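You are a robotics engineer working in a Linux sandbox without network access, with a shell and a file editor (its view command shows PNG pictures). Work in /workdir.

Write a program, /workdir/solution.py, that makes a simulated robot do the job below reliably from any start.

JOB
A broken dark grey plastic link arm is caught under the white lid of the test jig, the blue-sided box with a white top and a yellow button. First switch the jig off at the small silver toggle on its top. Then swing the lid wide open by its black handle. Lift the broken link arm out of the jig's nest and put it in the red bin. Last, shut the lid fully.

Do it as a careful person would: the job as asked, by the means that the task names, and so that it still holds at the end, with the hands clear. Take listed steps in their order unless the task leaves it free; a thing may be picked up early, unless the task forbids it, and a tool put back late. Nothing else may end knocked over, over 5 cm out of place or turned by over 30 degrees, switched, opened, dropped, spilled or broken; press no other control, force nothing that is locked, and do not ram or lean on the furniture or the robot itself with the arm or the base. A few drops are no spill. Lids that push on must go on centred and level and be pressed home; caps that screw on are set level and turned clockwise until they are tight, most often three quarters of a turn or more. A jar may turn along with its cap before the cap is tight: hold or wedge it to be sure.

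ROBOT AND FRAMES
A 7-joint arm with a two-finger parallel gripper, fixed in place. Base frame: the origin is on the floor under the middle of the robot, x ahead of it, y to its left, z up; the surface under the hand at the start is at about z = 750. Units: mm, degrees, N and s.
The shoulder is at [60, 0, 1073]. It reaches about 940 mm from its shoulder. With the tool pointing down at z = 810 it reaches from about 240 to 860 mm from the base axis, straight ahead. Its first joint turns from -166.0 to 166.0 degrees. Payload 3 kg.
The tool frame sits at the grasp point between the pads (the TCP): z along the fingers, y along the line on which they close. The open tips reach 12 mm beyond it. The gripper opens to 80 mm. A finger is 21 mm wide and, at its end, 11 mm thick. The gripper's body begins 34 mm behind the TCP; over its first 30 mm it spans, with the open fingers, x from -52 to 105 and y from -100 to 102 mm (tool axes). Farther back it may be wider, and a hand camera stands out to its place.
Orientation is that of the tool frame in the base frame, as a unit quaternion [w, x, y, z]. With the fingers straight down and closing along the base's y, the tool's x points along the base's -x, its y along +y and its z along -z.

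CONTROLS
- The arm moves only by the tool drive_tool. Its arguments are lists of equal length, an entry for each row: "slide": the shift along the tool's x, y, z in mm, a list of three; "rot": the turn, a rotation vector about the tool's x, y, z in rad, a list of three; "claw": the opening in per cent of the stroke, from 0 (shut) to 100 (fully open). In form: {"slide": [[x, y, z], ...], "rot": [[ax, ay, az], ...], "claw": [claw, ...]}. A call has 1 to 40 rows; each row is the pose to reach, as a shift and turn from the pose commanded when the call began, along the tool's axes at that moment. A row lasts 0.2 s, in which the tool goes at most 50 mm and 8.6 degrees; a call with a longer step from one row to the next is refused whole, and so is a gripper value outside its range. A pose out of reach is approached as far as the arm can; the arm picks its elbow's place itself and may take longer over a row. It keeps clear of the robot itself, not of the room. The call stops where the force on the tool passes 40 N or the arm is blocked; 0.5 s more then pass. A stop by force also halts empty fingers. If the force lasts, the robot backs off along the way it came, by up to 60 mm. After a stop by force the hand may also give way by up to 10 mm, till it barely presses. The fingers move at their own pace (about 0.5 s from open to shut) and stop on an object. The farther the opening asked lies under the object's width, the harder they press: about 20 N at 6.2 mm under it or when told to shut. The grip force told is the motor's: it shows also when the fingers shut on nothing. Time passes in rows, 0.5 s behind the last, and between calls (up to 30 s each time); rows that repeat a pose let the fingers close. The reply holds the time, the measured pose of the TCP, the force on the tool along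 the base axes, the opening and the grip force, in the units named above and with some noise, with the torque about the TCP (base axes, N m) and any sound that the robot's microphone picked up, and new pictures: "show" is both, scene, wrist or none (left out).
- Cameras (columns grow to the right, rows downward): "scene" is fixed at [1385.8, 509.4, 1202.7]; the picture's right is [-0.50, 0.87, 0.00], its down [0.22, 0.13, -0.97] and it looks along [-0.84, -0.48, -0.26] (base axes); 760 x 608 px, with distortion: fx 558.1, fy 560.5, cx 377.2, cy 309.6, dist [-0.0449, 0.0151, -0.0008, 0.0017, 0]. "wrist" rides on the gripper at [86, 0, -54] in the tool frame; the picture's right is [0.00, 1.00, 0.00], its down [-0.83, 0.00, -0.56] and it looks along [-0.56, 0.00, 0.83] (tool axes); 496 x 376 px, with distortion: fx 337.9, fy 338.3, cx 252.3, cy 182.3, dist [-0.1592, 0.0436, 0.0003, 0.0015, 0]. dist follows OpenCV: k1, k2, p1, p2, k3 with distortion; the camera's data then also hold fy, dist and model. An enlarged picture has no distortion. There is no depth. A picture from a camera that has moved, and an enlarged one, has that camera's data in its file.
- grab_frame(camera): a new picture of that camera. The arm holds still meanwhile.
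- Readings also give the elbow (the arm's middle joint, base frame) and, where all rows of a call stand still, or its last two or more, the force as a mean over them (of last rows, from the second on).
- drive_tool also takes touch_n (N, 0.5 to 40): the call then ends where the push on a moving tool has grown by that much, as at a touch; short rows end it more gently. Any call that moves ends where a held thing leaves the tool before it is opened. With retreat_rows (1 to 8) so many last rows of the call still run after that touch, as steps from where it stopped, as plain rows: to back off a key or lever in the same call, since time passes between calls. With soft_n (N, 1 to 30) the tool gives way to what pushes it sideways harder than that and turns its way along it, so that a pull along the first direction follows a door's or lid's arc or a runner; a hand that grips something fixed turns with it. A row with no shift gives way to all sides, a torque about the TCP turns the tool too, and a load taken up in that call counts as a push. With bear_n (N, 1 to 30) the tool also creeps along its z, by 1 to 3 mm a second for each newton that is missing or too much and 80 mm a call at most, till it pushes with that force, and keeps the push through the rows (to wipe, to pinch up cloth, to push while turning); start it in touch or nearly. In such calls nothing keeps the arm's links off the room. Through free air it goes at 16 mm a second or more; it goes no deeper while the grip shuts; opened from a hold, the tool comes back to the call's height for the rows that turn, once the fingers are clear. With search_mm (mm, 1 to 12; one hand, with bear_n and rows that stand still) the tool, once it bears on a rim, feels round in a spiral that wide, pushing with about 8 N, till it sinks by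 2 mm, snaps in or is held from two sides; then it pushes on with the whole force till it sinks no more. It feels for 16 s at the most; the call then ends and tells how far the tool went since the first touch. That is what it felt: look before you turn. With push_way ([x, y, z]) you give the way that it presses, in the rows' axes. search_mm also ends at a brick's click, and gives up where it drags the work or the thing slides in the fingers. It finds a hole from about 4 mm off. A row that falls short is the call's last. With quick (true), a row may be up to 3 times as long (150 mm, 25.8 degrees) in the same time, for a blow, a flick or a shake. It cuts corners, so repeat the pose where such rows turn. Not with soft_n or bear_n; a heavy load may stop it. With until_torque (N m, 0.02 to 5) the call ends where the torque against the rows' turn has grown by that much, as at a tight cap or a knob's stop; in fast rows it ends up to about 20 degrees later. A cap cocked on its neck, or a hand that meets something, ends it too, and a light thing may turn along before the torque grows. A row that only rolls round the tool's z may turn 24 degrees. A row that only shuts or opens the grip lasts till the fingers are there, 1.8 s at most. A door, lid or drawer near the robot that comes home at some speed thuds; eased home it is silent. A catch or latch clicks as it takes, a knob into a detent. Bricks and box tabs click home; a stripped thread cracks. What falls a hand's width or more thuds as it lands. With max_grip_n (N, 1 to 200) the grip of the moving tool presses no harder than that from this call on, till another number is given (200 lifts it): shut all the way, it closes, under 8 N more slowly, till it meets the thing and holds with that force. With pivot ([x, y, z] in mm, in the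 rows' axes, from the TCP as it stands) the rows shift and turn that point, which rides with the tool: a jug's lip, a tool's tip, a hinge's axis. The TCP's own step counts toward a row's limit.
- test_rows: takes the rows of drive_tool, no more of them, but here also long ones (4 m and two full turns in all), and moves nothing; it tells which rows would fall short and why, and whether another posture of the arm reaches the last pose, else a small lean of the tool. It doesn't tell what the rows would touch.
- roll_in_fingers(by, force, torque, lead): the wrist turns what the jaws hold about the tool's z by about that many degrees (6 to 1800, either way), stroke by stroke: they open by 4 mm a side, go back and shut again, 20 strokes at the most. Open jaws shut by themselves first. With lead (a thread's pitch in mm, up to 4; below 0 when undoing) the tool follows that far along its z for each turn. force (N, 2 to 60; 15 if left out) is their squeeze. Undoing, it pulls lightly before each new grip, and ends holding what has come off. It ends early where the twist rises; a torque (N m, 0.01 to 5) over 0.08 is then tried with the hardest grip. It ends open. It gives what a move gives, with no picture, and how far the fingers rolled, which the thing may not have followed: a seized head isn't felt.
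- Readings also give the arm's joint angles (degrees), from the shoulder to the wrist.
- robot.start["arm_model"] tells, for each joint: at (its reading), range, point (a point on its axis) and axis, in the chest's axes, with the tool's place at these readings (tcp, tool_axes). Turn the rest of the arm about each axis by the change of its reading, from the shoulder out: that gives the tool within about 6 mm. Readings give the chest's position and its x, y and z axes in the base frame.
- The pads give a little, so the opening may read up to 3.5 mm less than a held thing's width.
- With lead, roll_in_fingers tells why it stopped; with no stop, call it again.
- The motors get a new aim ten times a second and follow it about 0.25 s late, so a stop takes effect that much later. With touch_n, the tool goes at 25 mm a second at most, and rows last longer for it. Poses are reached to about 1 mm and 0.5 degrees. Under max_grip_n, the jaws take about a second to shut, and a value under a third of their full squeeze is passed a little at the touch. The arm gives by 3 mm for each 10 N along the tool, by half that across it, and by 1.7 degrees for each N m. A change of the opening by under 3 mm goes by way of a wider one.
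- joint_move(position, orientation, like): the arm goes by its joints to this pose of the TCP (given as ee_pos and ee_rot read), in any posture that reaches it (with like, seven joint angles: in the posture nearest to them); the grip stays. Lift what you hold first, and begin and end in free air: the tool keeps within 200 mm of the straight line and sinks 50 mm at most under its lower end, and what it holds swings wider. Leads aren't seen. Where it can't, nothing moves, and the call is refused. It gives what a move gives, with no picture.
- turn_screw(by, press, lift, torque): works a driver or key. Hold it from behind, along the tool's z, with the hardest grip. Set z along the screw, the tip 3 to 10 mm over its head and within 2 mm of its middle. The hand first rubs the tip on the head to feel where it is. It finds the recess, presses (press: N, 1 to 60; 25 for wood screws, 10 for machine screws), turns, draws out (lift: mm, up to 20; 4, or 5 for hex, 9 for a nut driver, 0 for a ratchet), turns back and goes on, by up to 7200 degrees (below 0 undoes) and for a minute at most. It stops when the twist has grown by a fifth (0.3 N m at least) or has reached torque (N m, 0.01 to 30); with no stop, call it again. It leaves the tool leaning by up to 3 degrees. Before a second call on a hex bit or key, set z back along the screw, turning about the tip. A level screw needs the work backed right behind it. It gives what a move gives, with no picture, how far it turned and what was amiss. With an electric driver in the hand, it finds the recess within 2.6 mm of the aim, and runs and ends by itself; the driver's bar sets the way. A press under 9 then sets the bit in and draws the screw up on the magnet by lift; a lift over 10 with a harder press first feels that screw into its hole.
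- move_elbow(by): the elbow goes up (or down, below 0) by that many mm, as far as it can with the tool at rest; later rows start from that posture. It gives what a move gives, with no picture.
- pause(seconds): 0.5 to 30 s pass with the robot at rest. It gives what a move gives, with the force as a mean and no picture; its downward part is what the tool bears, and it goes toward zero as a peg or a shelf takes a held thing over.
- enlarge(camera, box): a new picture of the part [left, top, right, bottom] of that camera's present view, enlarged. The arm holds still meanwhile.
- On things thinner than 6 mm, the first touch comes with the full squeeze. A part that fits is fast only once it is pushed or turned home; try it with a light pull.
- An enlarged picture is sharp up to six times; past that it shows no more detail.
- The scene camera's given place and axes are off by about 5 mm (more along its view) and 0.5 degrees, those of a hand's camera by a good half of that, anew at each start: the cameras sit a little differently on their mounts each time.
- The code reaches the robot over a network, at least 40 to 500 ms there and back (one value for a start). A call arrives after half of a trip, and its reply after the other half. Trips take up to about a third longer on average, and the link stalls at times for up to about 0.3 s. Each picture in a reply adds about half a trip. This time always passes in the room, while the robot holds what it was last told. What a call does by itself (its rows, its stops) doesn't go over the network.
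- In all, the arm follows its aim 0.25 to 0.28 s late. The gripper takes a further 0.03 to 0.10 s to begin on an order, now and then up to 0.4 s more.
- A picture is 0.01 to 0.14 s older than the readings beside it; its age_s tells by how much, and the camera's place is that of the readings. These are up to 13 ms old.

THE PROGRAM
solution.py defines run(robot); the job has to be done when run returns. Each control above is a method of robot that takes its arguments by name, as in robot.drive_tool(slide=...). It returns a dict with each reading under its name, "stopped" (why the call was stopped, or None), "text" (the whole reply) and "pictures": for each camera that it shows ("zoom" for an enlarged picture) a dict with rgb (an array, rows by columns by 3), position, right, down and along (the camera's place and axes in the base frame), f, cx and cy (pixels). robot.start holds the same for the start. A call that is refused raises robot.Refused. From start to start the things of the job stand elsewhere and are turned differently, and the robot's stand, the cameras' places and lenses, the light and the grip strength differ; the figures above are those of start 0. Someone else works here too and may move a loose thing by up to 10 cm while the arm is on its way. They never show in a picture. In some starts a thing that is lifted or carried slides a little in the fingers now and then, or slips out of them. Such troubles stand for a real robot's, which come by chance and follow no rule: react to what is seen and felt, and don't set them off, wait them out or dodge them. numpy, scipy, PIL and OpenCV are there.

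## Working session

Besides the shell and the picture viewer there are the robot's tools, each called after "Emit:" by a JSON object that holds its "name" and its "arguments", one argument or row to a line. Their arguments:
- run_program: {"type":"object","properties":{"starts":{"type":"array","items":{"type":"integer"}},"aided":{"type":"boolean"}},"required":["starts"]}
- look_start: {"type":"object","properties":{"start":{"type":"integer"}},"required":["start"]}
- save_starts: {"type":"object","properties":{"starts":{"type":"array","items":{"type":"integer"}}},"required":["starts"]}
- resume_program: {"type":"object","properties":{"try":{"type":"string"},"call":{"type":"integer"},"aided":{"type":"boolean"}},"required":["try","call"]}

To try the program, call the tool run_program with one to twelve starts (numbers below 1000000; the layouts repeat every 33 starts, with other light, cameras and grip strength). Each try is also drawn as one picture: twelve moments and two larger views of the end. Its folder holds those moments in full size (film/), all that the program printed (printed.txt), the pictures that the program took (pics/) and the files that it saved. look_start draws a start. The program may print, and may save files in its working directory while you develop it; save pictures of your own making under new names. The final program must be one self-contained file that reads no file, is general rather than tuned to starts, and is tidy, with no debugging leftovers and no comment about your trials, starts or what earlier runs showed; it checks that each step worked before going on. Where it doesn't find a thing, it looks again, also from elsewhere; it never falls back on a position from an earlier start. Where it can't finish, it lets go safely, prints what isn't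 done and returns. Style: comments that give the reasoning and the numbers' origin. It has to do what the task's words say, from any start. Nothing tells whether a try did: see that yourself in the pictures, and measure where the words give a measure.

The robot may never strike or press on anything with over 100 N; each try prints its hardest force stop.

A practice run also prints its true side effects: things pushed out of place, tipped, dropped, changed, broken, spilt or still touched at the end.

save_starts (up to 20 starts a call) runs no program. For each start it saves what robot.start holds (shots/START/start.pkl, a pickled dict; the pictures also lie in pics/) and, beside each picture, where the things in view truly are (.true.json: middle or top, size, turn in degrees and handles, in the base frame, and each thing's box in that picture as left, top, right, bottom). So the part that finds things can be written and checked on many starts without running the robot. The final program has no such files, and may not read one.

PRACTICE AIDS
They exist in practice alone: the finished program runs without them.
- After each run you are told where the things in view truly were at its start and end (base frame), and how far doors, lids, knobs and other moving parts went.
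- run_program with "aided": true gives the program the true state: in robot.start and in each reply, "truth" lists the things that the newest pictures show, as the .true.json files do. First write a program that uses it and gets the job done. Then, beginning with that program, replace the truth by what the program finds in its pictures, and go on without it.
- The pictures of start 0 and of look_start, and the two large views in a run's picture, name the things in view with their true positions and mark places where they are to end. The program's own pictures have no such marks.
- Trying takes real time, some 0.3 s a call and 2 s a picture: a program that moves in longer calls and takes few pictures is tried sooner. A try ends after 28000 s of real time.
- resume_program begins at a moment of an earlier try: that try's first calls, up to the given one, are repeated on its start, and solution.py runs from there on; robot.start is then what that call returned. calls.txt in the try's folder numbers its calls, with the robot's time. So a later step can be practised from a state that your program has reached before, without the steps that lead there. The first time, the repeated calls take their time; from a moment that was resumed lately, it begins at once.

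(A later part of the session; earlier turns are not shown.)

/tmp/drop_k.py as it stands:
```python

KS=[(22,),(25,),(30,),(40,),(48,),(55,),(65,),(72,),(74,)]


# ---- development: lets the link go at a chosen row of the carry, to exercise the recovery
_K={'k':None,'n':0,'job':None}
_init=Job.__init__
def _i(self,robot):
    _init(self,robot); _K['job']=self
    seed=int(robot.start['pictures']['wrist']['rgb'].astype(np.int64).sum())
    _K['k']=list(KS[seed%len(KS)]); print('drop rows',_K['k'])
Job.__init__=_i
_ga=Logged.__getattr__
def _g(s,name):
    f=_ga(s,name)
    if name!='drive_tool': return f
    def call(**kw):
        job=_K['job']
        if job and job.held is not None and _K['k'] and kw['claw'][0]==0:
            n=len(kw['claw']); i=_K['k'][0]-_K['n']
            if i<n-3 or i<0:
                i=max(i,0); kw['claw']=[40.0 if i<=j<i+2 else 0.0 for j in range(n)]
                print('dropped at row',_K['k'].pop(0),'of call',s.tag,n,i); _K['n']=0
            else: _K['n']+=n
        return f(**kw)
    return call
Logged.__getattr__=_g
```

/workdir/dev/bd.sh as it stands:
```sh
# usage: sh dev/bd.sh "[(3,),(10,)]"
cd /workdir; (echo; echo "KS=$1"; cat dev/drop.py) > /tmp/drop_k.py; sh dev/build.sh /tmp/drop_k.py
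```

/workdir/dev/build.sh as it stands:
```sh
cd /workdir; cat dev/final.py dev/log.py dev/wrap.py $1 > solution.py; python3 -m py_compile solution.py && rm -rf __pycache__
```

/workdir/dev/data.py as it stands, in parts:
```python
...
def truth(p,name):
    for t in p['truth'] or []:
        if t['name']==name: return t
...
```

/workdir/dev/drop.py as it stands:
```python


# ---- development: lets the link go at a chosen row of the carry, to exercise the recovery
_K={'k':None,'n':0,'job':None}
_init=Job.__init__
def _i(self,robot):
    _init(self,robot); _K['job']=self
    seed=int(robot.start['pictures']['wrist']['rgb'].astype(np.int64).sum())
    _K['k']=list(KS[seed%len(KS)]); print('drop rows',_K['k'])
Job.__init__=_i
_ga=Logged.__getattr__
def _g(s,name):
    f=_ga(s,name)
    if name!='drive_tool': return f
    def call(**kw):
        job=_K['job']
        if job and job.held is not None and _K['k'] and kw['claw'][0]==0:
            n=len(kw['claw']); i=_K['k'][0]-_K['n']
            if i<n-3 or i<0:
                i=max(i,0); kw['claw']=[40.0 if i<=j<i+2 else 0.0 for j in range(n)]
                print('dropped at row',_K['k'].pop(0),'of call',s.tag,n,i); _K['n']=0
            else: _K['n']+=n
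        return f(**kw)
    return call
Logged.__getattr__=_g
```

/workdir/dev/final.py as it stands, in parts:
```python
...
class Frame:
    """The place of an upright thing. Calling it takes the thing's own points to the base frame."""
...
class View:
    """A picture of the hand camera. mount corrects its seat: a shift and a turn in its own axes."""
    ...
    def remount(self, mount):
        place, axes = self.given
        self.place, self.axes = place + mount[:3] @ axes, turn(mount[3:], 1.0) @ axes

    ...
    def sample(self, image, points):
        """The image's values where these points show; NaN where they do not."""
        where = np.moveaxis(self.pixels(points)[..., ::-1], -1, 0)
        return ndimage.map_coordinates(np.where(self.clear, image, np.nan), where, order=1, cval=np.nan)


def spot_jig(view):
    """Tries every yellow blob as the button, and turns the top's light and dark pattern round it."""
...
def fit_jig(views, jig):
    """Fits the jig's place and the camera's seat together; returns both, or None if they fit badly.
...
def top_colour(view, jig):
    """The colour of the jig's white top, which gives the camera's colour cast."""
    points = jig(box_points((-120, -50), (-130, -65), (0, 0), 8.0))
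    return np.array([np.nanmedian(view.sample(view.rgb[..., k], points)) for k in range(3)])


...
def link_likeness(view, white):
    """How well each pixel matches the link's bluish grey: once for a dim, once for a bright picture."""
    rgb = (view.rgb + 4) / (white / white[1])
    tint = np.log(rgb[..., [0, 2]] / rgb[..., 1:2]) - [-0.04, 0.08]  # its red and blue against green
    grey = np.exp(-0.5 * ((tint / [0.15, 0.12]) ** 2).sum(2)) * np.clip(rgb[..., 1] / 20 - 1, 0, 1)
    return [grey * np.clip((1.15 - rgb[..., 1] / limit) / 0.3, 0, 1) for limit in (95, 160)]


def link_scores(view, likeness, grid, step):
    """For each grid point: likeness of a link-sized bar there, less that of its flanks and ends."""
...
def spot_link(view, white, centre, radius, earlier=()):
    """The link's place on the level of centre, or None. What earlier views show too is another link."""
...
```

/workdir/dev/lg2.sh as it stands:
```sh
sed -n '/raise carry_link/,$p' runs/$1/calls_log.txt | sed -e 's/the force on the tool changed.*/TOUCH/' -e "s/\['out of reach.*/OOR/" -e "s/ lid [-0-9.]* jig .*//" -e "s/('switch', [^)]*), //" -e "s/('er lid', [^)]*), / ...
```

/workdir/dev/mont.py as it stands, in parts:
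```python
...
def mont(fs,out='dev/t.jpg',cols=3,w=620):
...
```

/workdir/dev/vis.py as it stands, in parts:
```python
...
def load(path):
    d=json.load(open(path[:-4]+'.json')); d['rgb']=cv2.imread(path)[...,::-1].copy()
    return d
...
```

```bash
cd /workdir && sh dev/bd.sh "[(2,),(8,),(22,),(30,),(48,),(55,),(75,)]" && tail -32 solution.py | head -5
```

```text
_trace(Job,'survey confirm_bin measure_jig look_at_lid switch_off grip_handle swing open_lid shut_lid bin_link search_link pick_link carry_link lay_link_in_bin let_go'.split())
def run(robot):
    r=Logged(robot)
    try: _run(r)
    finally: r.save()
```

Emit:
{"name": "run_program", "arguments": {
  "starts": [23,25,26,27,30,31,32,22],
  "aided": true
}}

```text
start 23: the program ran to its end; ended at 194 s after 77 calls; force stops 0; side effects: none; picture: runs/015_start23/film.png
truly, at the start (base frame, mm): pad tester switch middle [594.0, -578.0, 799.0], turned to 22.0 degrees (shut -22.0, open 22.0); tester lid middle [610.0, -475.0, 814.0], turned to 11.8 degrees (shut 0.0, open 105.0); broken link arm middle [593.0, -470.0, 793.0], turned 0.0 degrees; reject bin middle [819.0, 374.0, 812.0], turned 20.0 degrees; check scale tare button middle [499.0, -30.0, 769.0], slid to -0.0 (shut 0.0, open 2.0); empty pulp tray middle [565.0, -230.0, 801.0], turned -88.0 degrees; check scale middle [585.0, 25.0, 759.0], turned -90.0 degrees; swivel collar middle [845.0, -53.0, 894.0], turned to -0.0 degrees (shut -90.0, open 90.0); link arm middle [745.0, -50.0, 758.0], turned -78.0 degrees; rubber stamp middle [650.0, 180.0, 789.0], turned -90.0 degrees
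truly, at the end (base frame, mm): pad tester switch middle [582.0, -578.0, 799.0], turned to -22.0 degrees (shut -22.0, open 22.0); tester lid middle [608.0, -475.0, 801.0], turned to -0.0 degrees (shut 0.0, open 105.0); reject bin middle [819.0, 374.0, 813.0], turned 20.0 degrees; test button middle [530.0, -578.0, 794.0], slid to -0.0 (shut 0.0, open 4.0); wide cable end middle [607.0, -684.0, 754.0], turned 141.0 degrees; small cable end middle [644.0, -700.0, 753.0], turned 131.0 degrees; wide cable end middle [675.0, -687.0, 754.0], turned 125.0 degrees; empty pulp tray middle [565.0, -230.0, 801.0], turned -88.0 degrees; loose lead end middle [654.0, -736.0, 754.0]; speed dial middle [828.0, -485.0, 825.0], turned to 0.0 degrees (shut -120.0, open 120.0); small cable end middle [707.0, -705.0, 753.0], turned 115.0 degrees; direction switch middle [834.0, -542.0, 824.0], turned to 22.0 degrees (shut -22.0, open 22.0); wide cable end middle [740.0, -671.0, 754.0], turned 111.0 degrees; stop button middle [825.0, -428.0, 819.0], slid to -0.0 (shut 0.0, open 4.0); loose lead end middle [674.0, -744.0, 754.0]; start button middle [825.0, -382.0, 819.0], slid to -0.0 (shut 0.0, open 4.0)
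truly, parts that move: pad tester switch turns from -22 (shut) to 22 (open) degrees: 22 at the start, -22 to 22 on the way, -22 at the end; tester lid turns from 0 (shut) to 105 (open) degrees: 11.8 at the start, 0 to 103 on the way, -0 at the end; check scale tare button slides from 0 (shut) to 2 (open) mm: -0 at the start, -0 to -0 on the way, -0 at the end; swivel collar turns from -90 (shut) to 90 (open) degrees: -0 at the start, -0 to -0 on the way, -0 at the end; lead tester switch turns from -22 (shut) to 22 (open) degrees: -22 at the start, -22 to -22 on the way, -22 at the end; speed dial turns from -120 (shut) to 120 (open) degrees: 0 at the start, 0 to 0 on the way, 0 at the end; stop button slides from 0 (shut) to 4 (open) mm: -0 at the start, -0 to -0 on the way, -0 at the end; direction switch turns from -22 (shut) to 22 (open) degrees: 22 at the start, 22 to 22 on the way, 22 at the end
drop rows [55]
dropped at row 55 of call carry_link 37 22
raise carry_link Slipped('the link has slipped') [419. 177. 985.] 99.0
Done: the jig is off, the link is in the red bin and the lid is shut.

start 25: the program ran to its end; ended at 184 s after 78 calls; force stops 0; side effects: none; picture: runs/015_start25/film.png
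truly, at the start (base frame, mm): pad tester switch middle [594.0, -578.0, 799.0], turned to 22.0 degrees (shut -22.0, open 22.0); tester lid middle [610.0, -475.0, 814.0], turned to 11.8 degrees (shut 0.0, open 105.0); broken link arm middle [593.0, -470.0, 793.0], turned 0.0 degrees; reject bin middle [842.0, 347.0, 812.0], turned -147.0 degrees; empty pulp tray middle [565.0, -230.0, 801.0], turned -88.0 degrees; check scale tare button middle [499.0, -30.0, 769.0], slid to -0.0 (shut 0.0, open 2.0)
truly, at the end (base frame, mm): pad tester switch middle [582.0, -578.0, 799.0], turned to -22.0 degrees (shut -22.0, open 22.0); tester lid middle [608.0, -475.0, 801.0], turned to -0.0 degrees (shut 0.0, open 105.0); broken link arm middle [804.0, 407.0, 762.0], turned -146.0 degrees; reject bin middle [842.0, 347.0, 813.0], turned -147.0 degrees; test button middle [530.0, -578.0, 794.0], slid to -0.0 (shut 0.0, open 4.0); wide cable end middle [607.0, -684.0, 754.0], turned 141.0 degrees; small cable end middle [644.0, -700.0, 753.0], turned 131.0 degrees; wide cable end middle [675.0, -687.0, 754.0], turned 125.0 degrees; empty pulp tray middle [565.0, -230.0, 801.0], turned -88.0 degrees; loose lead end middle [654.0, -736.0, 754.0]; speed dial middle [828.0, -485.0, 825.0], turned to 0.0 degrees (shut -120.0, open 120.0); small cable end middle [707.0, -705.0, 753.0], turned 115.0 degrees; wide cable end middle [740.0, -671.0, 754.0], turned 111.0 degrees; loose lead end middle [674.0, -744.0, 754.0]; direction switch middle [834.0, -542.0, 824.0], turned to 22.0 degrees (shut -22.0, open 22.0); stop button middle [825.0, -428.0, 819.0], slid to -0.0 (shut 0.0, open 4.0)
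truly, parts that move: pad tester switch turns from -22 (shut) to 22 (open) degrees: 22 at the start, -22 to 22 on the way, -22 at the end; tester lid turns from 0 (shut) to 105 (open) degrees: 11.8 at the start, -0 to 101.7 on the way, -0 at the end; check scale tare button slides from 0 (shut) to 2 (open) mm: -0 at the start, -0 to -0 on the way, -0 at the end; swivel collar turns from -90 (shut) to 90 (open) degrees: -0 at the start, -0 to -0 on the way, -0 at the end; test button slides from 0 (shut) to 4 (open) mm: -0 at the start, -0 to -0 on the way, -0 at the end; speed dial turns from -120 (shut) to 120 (open) degrees: 0 at the start, 0 to 0 on the way, 0 at the end; stop button slides from 0 (shut) to 4 (open) mm: -0 at the start, -0 to -0 on the way, -0 at the end; direction switch turns from -22 (shut) to 22 (open) degrees: 22 at the start, 22 to 22 on the way, 22 at the end
drop rows [22]
dropped at row 22 of call carry_link 17 7
raise carry_link Slipped('the link has slipped') [400.  -6. 920.] 87.8
Done: the jig is off, the link is in the red bin and the lid is shut.

start 26: the program ran to its end; ended at 215 s after 87 calls; force stops 0; side effects: none; picture: runs/015_start26/film.png
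truly, at the start (base frame, mm): pad tester switch middle [594.0, -528.0, 799.0], turned to 22.0 degrees (shut -22.0, open 22.0); tester lid middle [610.0, -425.0, 814.0], turned to 11.8 degrees (shut 0.0, open 105.0); broken link arm middle [593.0, -420.0, 793.0], turned 0.0 degrees; reject bin middle [834.0, 382.0, 812.0], turned -2.0 degrees; empty pulp tray middle [565.0, -180.0, 801.0], turned -88.0 degrees; check scale tare button middle [499.0, 20.0, 769.0], slid to -0.0 (shut 0.0, open 2.0); test button middle [530.0, -528.0, 794.0], slid to -0.0 (shut 0.0, open 4.0)
truly, at the end (base frame, mm): pad tester switch middle [582.0, -528.0, 799.0], turned to -22.0 degrees (shut -22.0, open 22.0); tester lid middle [608.0, -425.0, 801.0], turned to -0.0 degrees (shut 0.0, open 105.0); broken link arm middle [837.0, 411.0, 763.0], turned 179.0 degrees; reject bin middle [834.0, 382.0, 813.0], turned -2.0 degrees; test button middle [530.0, -528.0, 794.0], slid to -0.0 (shut 0.0, open 4.0); wide cable end middle [607.0, -634.0, 754.0], turned 141.0 degrees; small cable end middle [644.0, -650.0, 753.0], turned 131.0 degrees; wide cable end middle [675.0, -637.0, 754.0], turned 125.0 degrees; empty pulp tray middle [565.0, -180.0, 801.0], turned -88.0 degrees; loose lead end middle [655.0, -686.0, 754.0]; speed dial middle [828.0, -435.0, 825.0], turned to 0.0 degrees (shut -120.0, open 120.0); small cable end middle [707.0, -655.0, 753.0], turned 115.0 degrees; wide cable end middle [740.0, -621.0, 754.0], turned 111.0 degrees; direction switch middle [834.0, -492.0, 824.0], turned to 22.0 degrees (shut -22.0, open 22.0); loose lead end middle [674.0, -693.0, 754.0]; stop button middle [825.0, -378.0, 819.0], slid to -0.0 (shut 0.0, open 4.0)
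truly, parts that move: pad tester switch turns from -22 (shut) to 22 (open) degrees: 22 at the start, -22 to 22 on the way, -22 at the end; tester lid turns from 0 (shut) to 105 (open) degrees: 11.8 at the start, -0 to 102 on the way, -0 at the end; check scale tare button slides from 0 (shut) to 2 (open) mm: -0 at the start, -0 to -0 on the way, -0 at the end; test button slides from 0 (shut) to 4 (open) mm: -0 at the start, -0 to -0 on the way, -0 at the end; swivel collar turns from -90 (shut) to 90 (open) degrees: -0 at the start, -0 to -0 on the way, -0 at the end; lead tester switch turns from -22 (shut) to 22 (open) degrees: -22 at the start, -22 to -22 on the way, -22 at the end; start button slides from 0 (shut) to 4 (open) mm: -0 at the start, -0 to -0 on the way, -0 at the end; speed dial turns from -120 (shut) to 120 (open) degrees: 0 at the start, 0 to 0 on the way, 0 at the end
drop rows [8]
raise carry_link Slipped('the link has slipped') [ 558. -421.  863.] 84.0
dropped at row 8 of call carry_link 7 1
raise carry_link Slipped('the link has slipped') [ 583. -423.  860.] 112.5
Done: the jig is off, the link is in the red bin and the lid is shut.

start 27: the program ran to its end; ended at 140 s after 63 calls; force stops 0; side effects: none; picture: runs/015_start27/film.png
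truly, at the start (base frame, mm): pad tester switch middle [594.0, -478.0, 799.0], turned to 22.0 degrees (shut -22.0, open 22.0); tester lid middle [610.0, -375.0, 814.0], turned to 11.8 degrees (shut 0.0, open 105.0); broken link arm middle [593.0, -370.0, 793.0], turned 0.0 degrees; reject bin middle [801.0, 439.0, 812.0], turned -11.0 degrees; check scale tare button middle [499.0, 70.0, 769.0], slid to -0.0 (shut 0.0, open 2.0); check scale middle [585.0, 125.0, 759.0], turned -90.0 degrees; empty pulp tray middle [565.0, -130.0, 801.0], turned -88.0 degrees; swivel collar middle [845.0, 48.0, 894.0], turned to -0.0 degrees (shut -90.0, open 90.0); rubber stamp middle [650.0, 280.0, 789.0], turned -90.0 degrees; lot card block middle [545.0, 298.0, 756.0], turned 0.0 degrees; link arm middle [745.0, 50.0, 758.0], turned -78.0 degrees; short usb lead middle [704.0, -111.0, 752.0]; stand post middle [850.0, 45.0, 849.0], turned 110.0 degrees
truly, at the end (base frame, mm): tester lid middle [685.0, -375.0, 860.0], turned to 102.4 degrees (shut 0.0, open 105.0); broken link arm middle [569.0, -347.0, 799.0], turned 23.0 degrees; reject bin middle [801.0, 439.0, 812.0], turned -11.0 degrees; test button middle [530.0, -478.0, 794.0], slid to -0.0 (shut 0.0, open 4.0)
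truly, parts that move: pad tester switch turns from -22 (shut) to 22 (open) degrees: 22 at the start, -22 to 22 on the way, -22 at the end; tester lid turns from 0 (shut) to 105 (open) degrees: 11.8 at the start, 11.7 to 102.4 on the way, 102.4 at the end; check scale tare button slides from 0 (shut) to 2 (open) mm: -0 at the start, -0 to -0 on the way, -0 at the end; swivel collar turns from -90 (shut) to 90 (open) degrees: -0 at the start, -0 to -0 on the way, -0 at the end; test button slides from 0 (shut) to 4 (open) mm: -0 at the start, -0 to -0 on the way, -0 at the end; lead tester switch turns from -22 (shut) to 22 (open) degrees: -22 at the start, -22 to -22 on the way, -22 at the end; start button slides from 0 (shut) to 4 (open) mm: -0 at the start, -0 to -0 on the way, -0 at the end; stop button slides from 0 (shut) to 4 (open) mm: -0 at the start, -0 to -0 on the way, -0 at the end
drop rows [8]
dropped at row 8 of call carry_link 8 1
raise carry_link Slipped('the link has slipped') [ 385. -373.  921.] 90.2
Stopped: the link was not found. Not done: put the link in the red bin, shut the lid.

start 30: the program ran to its end; ended at 187 s after 77 calls; force stops 0; side effects: none; picture: runs/015_start30/film.png
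truly, at the start (base frame, mm): pad tester switch middle [594.0, -478.0, 799.0], turned to 22.0 degrees (shut -22.0, open 22.0); tester lid middle [610.0, -375.0, 814.0], turned to 11.8 degrees (shut 0.0, open 105.0); broken link arm middle [593.0, -370.0, 793.0], turned 0.0 degrees; reject bin middle [788.0, 459.0, 812.0], turned -6.0 degrees; check scale tare button middle [499.0, 70.0, 769.0], slid to -0.0 (shut 0.0, open 2.0)
truly, at the end (base frame, mm): pad tester switch middle [582.0, -478.0, 799.0], turned to -22.0 degrees (shut -22.0, open 22.0); tester lid middle [608.0, -375.0, 801.0], turned to -0.0 degrees (shut 0.0, open 105.0); reject bin middle [787.0, 459.0, 813.0], turned -6.0 degrees; test button middle [530.0, -478.0, 794.0], slid to -0.0 (shut 0.0, open 4.0); wide cable end middle [607.0, -584.0, 754.0], turned 141.0 degrees; small cable end middle [644.0, -600.0, 753.0], turned 131.0 degrees; wide cable end middle [675.0, -587.0, 754.0], turned 125.0 degrees; empty pulp tray middle [565.0, -130.0, 801.0], turned -88.0 degrees; loose lead end middle [654.0, -636.0, 754.0]; speed dial middle [828.0, -385.0, 825.0], turned to 0.0 degrees (shut -120.0, open 120.0); small cable end middle [707.0, -605.0, 753.0], turned 115.0 degrees; wide cable end middle [740.0, -571.0, 754.0], turned 111.0 degrees; direction switch middle [834.0, -442.0, 824.0], turned to 22.0 degrees (shut -22.0, open 22.0); loose lead end middle [674.0, -644.0, 754.0]; stop button middle [825.0, -328.0, 819.0], slid to -0.0 (shut 0.0, open 4.0); emergency stop knob middle [845.0, -508.0, 840.0], slid to 0.0 (shut 0.0, open 8.0)
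truly, parts that move: pad tester switch turns from -22 (shut) to 22 (open) degrees: 22 at the start, -22 to 22 on the way, -22 at the end; tester lid turns from 0 (shut) to 105 (open) degrees: 11.8 at the start, -0 to 103.1 on the way, -0 at the end; check scale tare button slides from 0 (shut) to 2 (open) mm: -0 at the start, -0 to -0 on the way, -0 at the end; test button slides from 0 (shut) to 4 (open) mm: -0 at the start, -0 to -0 on the way, -0 at the end; swivel collar turns from -90 (shut) to 90 (open) degrees: -0 at the start, -0 to -0 on the way, -0 at the end; lead tester switch turns from -22 (shut) to 22 (open) degrees: -22 at the start, -22 to -22 on the way, -22 at the end; start button slides from 0 (shut) to 4 (open) mm: -0 at the start, -0 to -0 on the way, -0 at the end; speed dial turns from -120 (shut) to 120 (open) degrees: 0 at the start, 0 to 0 on the way, 0 at the end
drop rows [55]
dropped at row 55 of call carry_link 37 25
raise carry_link Slipped('the link has slipped') [399. 212. 985.] 95.9
Done: the jig is off, the link is in the red bin and the lid is shut.

start 31: the program ran to its end; ended at 201 s after 80 calls; force stops 0; side effects: none; picture: runs/015_start31/film.png
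truly, at the start (base frame, mm): pad tester switch middle [594.0, -578.0, 799.0], turned to 22.0 degrees (shut -22.0, open 22.0); tester lid middle [610.0, -475.0, 814.0], turned to 11.8 degrees (shut 0.0, open 105.0); broken link arm middle [593.0, -470.0, 793.0], turned 0.0 degrees; reject bin middle [824.0, 391.0, 812.0], turned -176.0 degrees; empty pulp tray middle [565.0, -230.0, 801.0], turned -88.0 degrees; check scale tare button middle [499.0, -30.0, 769.0], slid to -0.0 (shut 0.0, open 2.0)
truly, at the end (base frame, mm): pad tester switch middle [582.0, -578.0, 799.0], turned to -22.0 degrees (shut -22.0, open 22.0); tester lid middle [608.0, -475.0, 801.0], turned to -0.0 degrees (shut 0.0, open 105.0); reject bin middle [822.0, 392.0, 813.0], turned -175.0 degrees; test button middle [530.0, -578.0, 794.0], slid to -0.0 (shut 0.0, open 4.0); wide cable end middle [607.0, -684.0, 754.0], turned 141.0 degrees; small cable end middle [644.0, -700.0, 753.0], turned 131.0 degrees; wide cable end middle [675.0, -687.0, 754.0], turned 125.0 degrees; empty pulp tray middle [565.0, -230.0, 801.0], turned -88.0 degrees; loose lead end middle [654.0, -736.0, 754.0]; speed dial middle [828.0, -485.0, 825.0], turned to 0.0 degrees (shut -120.0, open 120.0); small cable end middle [707.0, -705.0, 753.0], turned 115.0 degrees; wide cable end middle [740.0, -671.0, 754.0], turned 111.0 degrees; direction switch middle [834.0, -542.0, 824.0], turned to 22.0 degrees (shut -22.0, open 22.0); loose lead end middle [674.0, -744.0, 754.0]; stop button middle [825.0, -428.0, 819.0], slid to -0.0 (shut 0.0, open 4.0); emergency stop knob middle [845.0, -608.0, 840.0], slid to 0.0 (shut 0.0, open 8.0)
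truly, parts that move: pad tester switch turns from -22 (shut) to 22 (open) degrees: 22 at the start, -22 to 22 on the way, -22 at the end; tester lid turns from 0 (shut) to 105 (open) degrees: 11.8 at the start, -0 to 103.2 on the way, -0 at the end; check scale tare button slides from 0 (shut) to 2 (open) mm: -0 at the start, -0 to -0 on the way, -0 at the end; swivel collar turns from -90 (shut) to 90 (open) degrees: -0 at the start, -0 to -0 on the way, -0 at the end; lead tester switch turns from -22 (shut) to 22 (open) degrees: -22 at the start, -22 to -22 on the way, -22 at the end; speed dial turns from -120 (shut) to 120 (open) degrees: 0 at the start, 0 to 0 on the way, 0 at the end; stop button slides from 0 (shut) to 4 (open) mm: -0 at the start, -0 to -0 on the way, -0 at the end; direction switch turns from -22 (shut) to 22 (open) degrees: 22 at the start, 22 to 22 on the way, 22 at the end
drop rows [75]
dropped at row 75 of call lay_link_in_bin 17 5
raise lay_link_in_bin Slipped('the link has slipped') [848. 366. 985.] 99.5
Done: the jig is off, the link is in the red bin and the lid is shut.

start 32: the program ran to its end; ended at 212 s after 80 calls; force stops 0; side effects: none; picture: runs/015_start32/film.png
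truly, at the start (base frame, mm): pad tester switch middle [594.0, -578.0, 799.0], turned to 22.0 degrees (shut -22.0, open 22.0); tester lid middle [610.0, -475.0, 814.0], turned to 11.8 degrees (shut 0.0, open 105.0); broken link arm middle [593.0, -470.0, 793.0], turned 0.0 degrees; reject bin middle [818.0, 370.0, 812.0], turned 11.0 degrees; test button middle [530.0, -578.0, 794.0], slid to -0.0 (shut 0.0, open 4.0)
truly, at the end (base frame, mm): pad tester switch middle [582.0, -578.0, 799.0], turned to -22.0 degrees (shut -22.0, open 22.0); tester lid middle [608.0, -475.0, 801.0], turned to -0.0 degrees (shut 0.0, open 105.0); broken link arm middle [818.0, 393.0, 763.0], turned 160.0 degrees; reject bin middle [818.0, 370.0, 813.0], turned 11.0 degrees; test button middle [530.0, -578.0, 794.0], slid to -0.0 (shut 0.0, open 4.0); wide cable end middle [607.0, -684.0, 754.0], turned 141.0 degrees; small cable end middle [644.0, -700.0, 753.0], turned 131.0 degrees; wide cable end middle [675.0, -687.0, 754.0], turned 125.0 degrees; empty pulp tray middle [565.0, -230.0, 801.0], turned -88.0 degrees; loose lead end middle [654.0, -736.0, 754.0]; speed dial middle [828.0, -485.0, 825.0], turned to 0.0 degrees (shut -120.0, open 120.0); small cable end middle [707.0, -705.0, 753.0], turned 115.0 degrees; wide cable end middle [740.0, -671.0, 754.0], turned 111.0 degrees; direction switch middle [834.0, -542.0, 824.0], turned to 22.0 degrees (shut -22.0, open 22.0); loose lead end middle [674.0, -744.0, 754.0]; stop button middle [825.0, -428.0, 819.0], slid to -0.0 (shut 0.0, open 4.0)
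truly, parts that move: pad tester switch turns from -22 (shut) to 22 (open) degrees: 22 at the start, -22 to 22 on the way, -22 at the end; tester lid turns from 0 (shut) to 105 (open) degrees: 11.8 at the start, -0 to 103 on the way, -0 at the end; test button slides from 0 (shut) to 4 (open) mm: -0 at the start, -0 to -0 on the way, -0 at the end; check scale tare button slides from 0 (shut) to 2 (open) mm: -0 at the start, -0 to -0 on the way, -0 at the end; swivel collar turns from -90 (shut) to 90 (open) degrees: -0 at the start, -0 to -0 on the way, -0 at the end; lead tester switch turns from -22 (shut) to 22 (open) degrees: -22 at the start, -22 to -22 on the way, -22 at the end; speed dial turns from -120 (shut) to 120 (open) degrees: 0 at the start, 0 to 0 on the way, 0 at the end; stop button slides from 0 (shut) to 4 (open) mm: -0 at the start, -0 to -0 on the way, -0 at the end
drop rows [55]
dropped at row 55 of call carry_link 36 22
raise carry_link Slipped('the link has slipped') [419. 176. 985.] 106.0
Done: the jig is off, the link is in the red bin and the lid is shut.

start 22: the program ran to its end; ended at 224 s after 93 calls; force stops 0; side effects: none; picture: runs/015_start22/film.png
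truly, at the start (base frame, mm): pad tester switch middle [594.0, -578.0, 799.0], turned to 22.0 degrees (shut -22.0, open 22.0); tester lid middle [610.0, -475.0, 814.0], turned to 11.8 degrees (shut 0.0, open 105.0); broken link arm middle [593.0, -470.0, 793.0], turned 0.0 degrees; reject bin middle [840.0, 353.0, 812.0], turned 38.0 degrees; empty pulp tray middle [565.0, -230.0, 801.0], turned -88.0 degrees
truly, at the end (base frame, mm): pad tester switch middle [582.0, -578.0, 799.0], turned to -22.0 degrees (shut -22.0, open 22.0); tester lid middle [608.0, -475.0, 801.0], turned to -0.0 degrees (shut 0.0, open 105.0); broken link arm middle [835.0, 360.0, 762.0], turned -164.0 degrees; reject bin middle [840.0, 353.0, 813.0], turned 38.0 degrees; test button middle [530.0, -578.0, 794.0], slid to -0.0 (shut 0.0, open 4.0); wide cable end middle [607.0, -684.0, 754.0], turned 141.0 degrees; small cable end middle [644.0, -700.0, 753.0], turned 131.0 degrees; wide cable end middle [675.0, -687.0, 754.0], turned 125.0 degrees; empty pulp tray middle [565.0, -230.0, 801.0], turned -88.0 degrees; loose lead end middle [654.0, -736.0, 754.0]; speed dial middle [828.0, -485.0, 825.0], turned to 0.0 degrees (shut -120.0, open 120.0); small cable end middle [707.0, -705.0, 753.0], turned 115.0 degrees; wide cable end middle [740.0, -671.0, 754.0], turned 111.0 degrees; direction switch middle [834.0, -542.0, 824.0], turned to 22.0 degrees (shut -22.0, open 22.0); loose lead end middle [674.0, -744.0, 754.0]; stop button middle [825.0, -428.0, 819.0], slid to -0.0 (shut 0.0, open 4.0)
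truly, parts that move: pad tester switch turns from -22 (shut) to 22 (open) degrees: 22 at the start, -22 to 22 on the way, -22 at the end; tester lid turns from 0 (shut) to 105 (open) degrees: 11.8 at the start, -0 to 101.9 on the way, -0 at the end; check scale tare button slides from 0 (shut) to 2 (open) mm: -0 at the start, -0 to -0 on the way, -0 at the end; swivel collar turns from -90 (shut) to 90 (open) degrees: -0 at the start, -0 to -0 on the way, -0 at the end; test button slides from 0 (shut) to 4 (open) mm: -0 at the start, -0 to -0 on the way, -0 at the end; speed dial turns from -120 (shut) to 120 (open) degrees: 0 at the start, 0 to 0 on the way, 0 at the end; stop button slides from 0 (shut) to 4 (open) mm: -0 at the start, -0 to -0 on the way, -0 at the end; direction switch turns from -22 (shut) to 22 (open) degrees: 22 at the start, 22 to 22 on the way, 22 at the end
drop rows [22]
raise carry_link Slipped('the link has slipped') [ 559. -469.  861.] 80.9
dropped at row 22 of call carry_link 17 0
raise carry_link Slipped('the link has slipped') [400.  -3. 920.] 115.0
Done: the jig is off, the link is in the red bin and the lid is shut.
```

```bash
cd /workdir && sh dev/lg2.sh 015_start27 230; cat dev/mont.py dev/data.py; python3 - <<'E'
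import pickle,sys
sys.path.insert(0,'dev')
from mont import mont
L=pickle.load(open('runs/015_start27/log.pkl','rb'))
mont([p['pic']['rgb'][...,::-1].copy() for p in L['pics'] if p['tag']=='search_link'],cols=3,w=496)
E
```

```text
  # raise carry_link Slipped('the link has slipped')
91.5 bin_link 2  [383.7, -373.5, 921.0] F [-0.9, 0.2, 0.0] gap 20.1 0.0 j [-32, 5, -17, 138, 2, 38, -51]  
93.2 search_link 5  [384.4, -373.2, 985.9] F [0.3, 0.3, 0.1] gap 20.1 0.0 j [-32, -3, -18, 135, -1, 48, -48]  
96.7 search_link 14  [418.6, -352.5, 1058.1] F [0.1, -0.3, 0.7] gap 79.7 0.1 j [-24, 1, -9, 120, -31, 77, -53]  
  picture 10 search_link wrist [('nk arm', [569.0, -347.0, 799.0], 23.0, 88)]
101.0 search_link 8  [614.8, -313.3, 1013.6] F [0.0, 0.0, 0.4] gap 79.7 0.1 j [-18, 26, -4, 92, -30, 78, -57]  
  picture 11 search_link wrist [('nk arm', [569.0, -347.0, 799.0], 23.0, 88)]
104.8 search_link 2  [593.6, -318.1, 1013.4] F [0.1, -1.1, -0.1] gap 79.7 0.0 j [-18, 23, -4, 96, -30, 76, -56]  
  picture 12 search_link wrist [('nk arm', [569.0, -347.0, 799.0], 23.0, 88)]
106.7 search_link 3  [589.7, -339.9, 1058.0] F [0.3, 0.5, 0.8] gap 79.7 0.1 j [-19, 22, -5, 91, -29, 82, -60]  
  picture 13 search_link wrist [('nk arm', [569.0, -347.0, 799.0], 23.0, 88)]
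111.0 search_link 3  [596.1, -315.6, 1013.8] F [-0.3, -1.0, -0.2] gap 79.7 0.0 j [-18, 24, -4, 96, -30, 77, -56]  
  picture 14 search_link wrist [('nk arm', [569.0, -347.0, 799.0], 23.0, 88)]
114.5 search_link 11  [421.9, -539.7, 1058.5] F [0.3, 0.6, -0.3] gap 79.7 0.1 j [-35, 27, -16, 86, -25, 82, -64]  
  picture 15 search_link wrist [('nk arm', [569.0, -347.0, 799.0], 23.0, 88)]
120.6 search_link 14  [410.4, -163.2, 1059.2] F [0.6, 0.0, 0.3] gap 79.7 0.1 j [-15, -18, 4, 140, -29, 77, -50]  
  picture 16 search_link wrist [('nk arm', [569.0, -347.0, 799.0], 23.0, 88)]
125.7 search_link 10  [609.2, -325.3, 1013.4] F [-0.4, 0.0, -0.1] gap 79.7 0.0 j [-20, 26, -2, 92, -31, 78, -57]  
  picture 17 search_link wrist [('nk arm', [569.0, -347.0, 799.0], 23.0, 88)]
129.0 search_link 2  [594.0, -308.3, 1013.9] F [-0.1, 0.7, 1.2] gap 79.7 0.0 j [-20, 22, -1, 97, -31, 77, -56]  
  picture 18 search_link wrist [('nk arm', [569.0, -347.0, 799.0], 23.0, 88)]
133.0 search_link 13  [243.5, -365.2, 1058.0] F [0.3, -1.0, -0.1] gap 79.7 0.0 j [-34, -14, -16, 136, -33, 79, -47]  
  picture 19 search_link wrist [('nk arm', [569.0, -347.0, 799.0], 23.0, 88)]
  # search_link -> None
  # raise bin_link Unfinished('the link was not found')
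136.9 let_go 2  [243.4, -365.1, 1058.0] F [0.1, -0.5, -1.0] gap 79.7 0.0 j [-34, -14, -16, 136, -33, 79, -47]  
138.7 let_go 5  [271.5, -359.7, 1100.1] F [0.3, 0.4, -0.7] gap 79.7 0.1 j [-32, -14, -14, 130, -31, 86, -48]  
139.8 let_go 2  [271.3, -359.8, 1099.9] F [0.5, 0.4, 0.0] gap 79.7 0.0 j [-32, -14, -14, 130, -31, 86, -48]  
  # let_go -> None
import cv2,numpy as np,glob,sys
def mont(fs,out='dev/t.jpg',cols=3,w=620):
    L=[]
    for f in fs:
        im=cv2.imread(f) if isinstance(f,str) else f
        im=cv2.resize(im,(w,int(w*.78)),interpolation=cv2.INTER_AREA if im.shape[1]>w else cv2.INTER_CUBIC)
        if isinstance(f,str): cv2.putText(im,f.split('/')[1][:14]+' '+f.split('/')[-1],(4,16),0,.5,(0,255,255),1)
        L.append(im)
    while len(L)%cols: L.append(L[0]*0)
    cv2.imwrite(out,np.vstack([np.hstack(L[i:i+cols]) for i in range(0,len(L),cols)]))
if __name__=='__main__':
    mont(sys.argv[3:],cols=int(sys.argv[1]),w=int(sys.argv[2]))
import pickle,glob,numpy as np,cv2,sys
sys.path.insert(0,'/workdir/dev')
def runs(pat='runs/00[78]_*'):
    for d in sorted(glob.glob(pat)):
        try: yield d,pickle.load(open(d+'/log.pkl','rb'))
        except FileNotFoundError: pass
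def truth(p,name):
    for t in p['truth'] or []:
        if t['name']==name: return t
def gap(p):
    return p['gap'] if p['gap'] is not None else 18 if p['tag'] in('held','mid','bin1') else 80
```

View /workdir/dev/t.jpg

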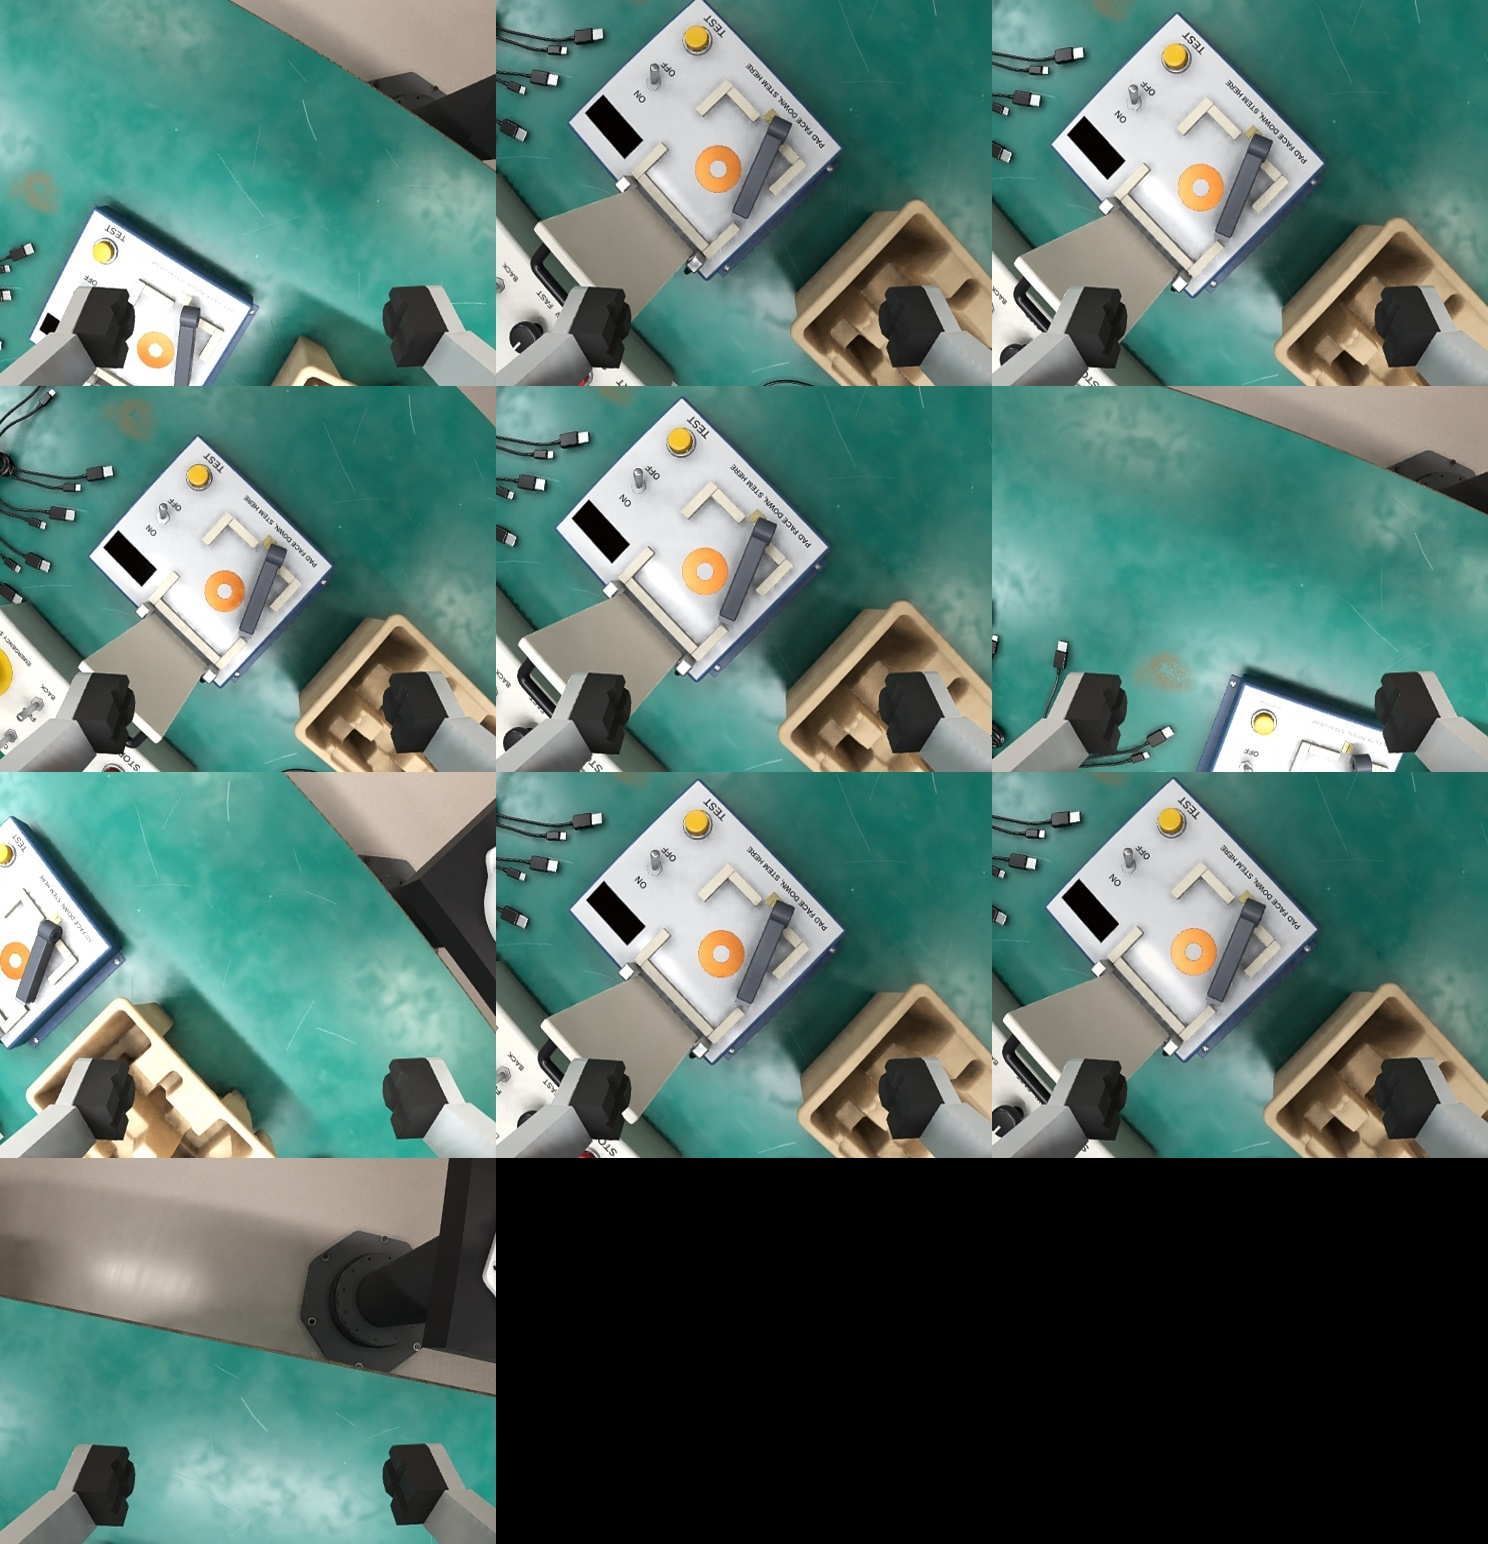

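```bash
cd /workdir && grep -n "measure_jig ->" runs/015_start27/calls_log.txt; cat > dev/t_s.py <<'E'
import sys,pickle,glob,numpy as np,cv2
sys.path.insert(0,'/workdir/dev')
from final import *
from data import truth
np.set_printoptions(precision=1,suppress=True,linewidth=200)
L=pickle.load(open(sys.argv[1]+'/log.pkl','rb')); P=L['pics']
V=[View(p['pic'],np.zeros(6),p['gap'],None) for p in P]
mj=[v for v,p in zip(V,P) if p['tag']=='measure_jig']
jig,mount=fit_jig(mj[-3:],spot_jig(mj[-2])); white=top_colour(mj[-1],jig)
for v in V: v.remount(mount)
early=[v for v,p in zip(V,P) if p['tag'] in('survey','confirm_bin')]
for i,(v,p) in enumerate(zip(V,P)):
    t=truth(p,'broken link arm')
    if p['tag']=='search_link' and t:
        c=np.array([*t['centre'][:2],796.0 if t['centre'][2]>785 else 761.0])
        out=[]
        for e in ((),early):
            l=spot_link(v,white,c,50,e); out.append(l and ((l.origin-c)[:2],l.yaw))
        span=np.arange(-66,66.1,2.5); cells=np.stack(np.meshgrid(span,span,0.0,indexing='ij'),-1)[:,:,0]; g=Frame(c,t['yaw'])(cells); near=np.linalg.norm(cells,axis=2)<=10
        print(i,t['centre'],t['yaw'],out,[round(float((link_scores(w,link_likeness(w,white),g,2.5)*near).max()),2) for w in [v]+early])
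E
python3 dev/t_s.py runs/015_start27
```

```text
18:  # measure_jig -> None lid 11.8 jig ([669.8, -373.4, 785.6], 0.0) bin ([798.7, 440.7, 750.0], -11.2)
10 [569.0, -347.0, 799.0] 23.0 [(array([-2.9,  0.3]), 23.0), (array([-2.9,  0.3]), 23.0)] [0.77, 0.08, 0.05, 0.0, 0.0]
11 [569.0, -347.0, 799.0] 23.0 [None, None] [0.4, 0.08, 0.05, 0.0, 0.0]
12 [569.0, -347.0, 799.0] 23.0 [(array([-0.6,  2.5]), 23.0), (array([-0.6,  2.5]), 23.0)] [0.43, 0.08, 0.05, 0.0, 0.0]
13 [569.0, -347.0, 799.0] 23.0 [(array([-1.1,  1.3]), 21.0), (array([-1.1,  1.3]), 21.0)] [0.49, 0.08, 0.05, 0.0, 0.0]
14 [569.0, -347.0, 799.0] 23.0 [None, None] [0.38, 0.08, 0.05, 0.0, 0.0]
15 [569.0, -347.0, 799.0] 23.0 [None, None] [0.14, 0.08, 0.05, 0.0, 0.0]
16 [569.0, -347.0, 799.0] 23.0 [(array([-1.7,  9.7]), 26.0), (array([-1.7,  9.7]), 26.0)] [0.47, 0.08, 0.05, 0.0, 0.0]
17 [569.0, -347.0, 799.0] 23.0 [None, None] [0.38, 0.08, 0.05, 0.0, 0.0]
18 [569.0, -347.0, 799.0] 23.0 [None, None] [0.35, 0.08, 0.05, 0.0, 0.0]
19 [569.0, -347.0, 799.0] 23.0 [None, None] [0.0, 0.08, 0.05, 0.0, 0.0]
```

```bash
cd /workdir && cat >> dev/t_s.py <<'E'
from mont import mont
ims=[]
print('white',white)
for i in map(int,sys.argv[2:]):
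    v=V[i]; t=truth(P[i],'broken link arm'); c=np.array(t['centre'],float)+[0,0,4]
    span=np.arange(-70,70.1,.5); cells=np.stack(np.meshgrid(span,span,0.0,indexing='ij'),-1)[:,:,0]; g=Frame(c,t['yaw'])(cells)
    im=np.nan_to_num(np.dstack([v.sample(v.rgb[...,k],g) for k in (2,1,0)])); ims.append(im.astype(np.uint8))
    print(i,'link rgb',np.median(im[100:180,134:146].reshape(-1,3),0)[::-1],'flank',np.median(im[100:180,165:175].reshape(-1,3),0)[::-1],np.median(im[100:180,105:115].reshape(-1,3),0)[::-1])
    for l in link_likeness(v,white): ims.append(np.dstack([np.nan_to_num(v.sample(l,g))*255]*3).astype(np.uint8))
mont(ims,cols=6,w=260)
E
python3 dev/t_s.py runs/015_start27 10 11 14 18 | tail -5
```

```text
white [216.2 218.1 220.4]
10 link rgb [126.5 132.  145. ] flank [192.5 193.8 197. ] [254.  212.7 129.8]
11 link rgb [ 93.   97.1 105.2] flank [108.4 109.3 111. ] [174.1 166.4 169.3]
14 link rgb [ 98.6 103.  111.9] flank [118.8 119.8 121.9] [190.  174.2 176.6]
18 link rgb [ 94.9  98.7 106.6] flank [107.3 108.1 110.3] [179.4 164.4 166.6]
```

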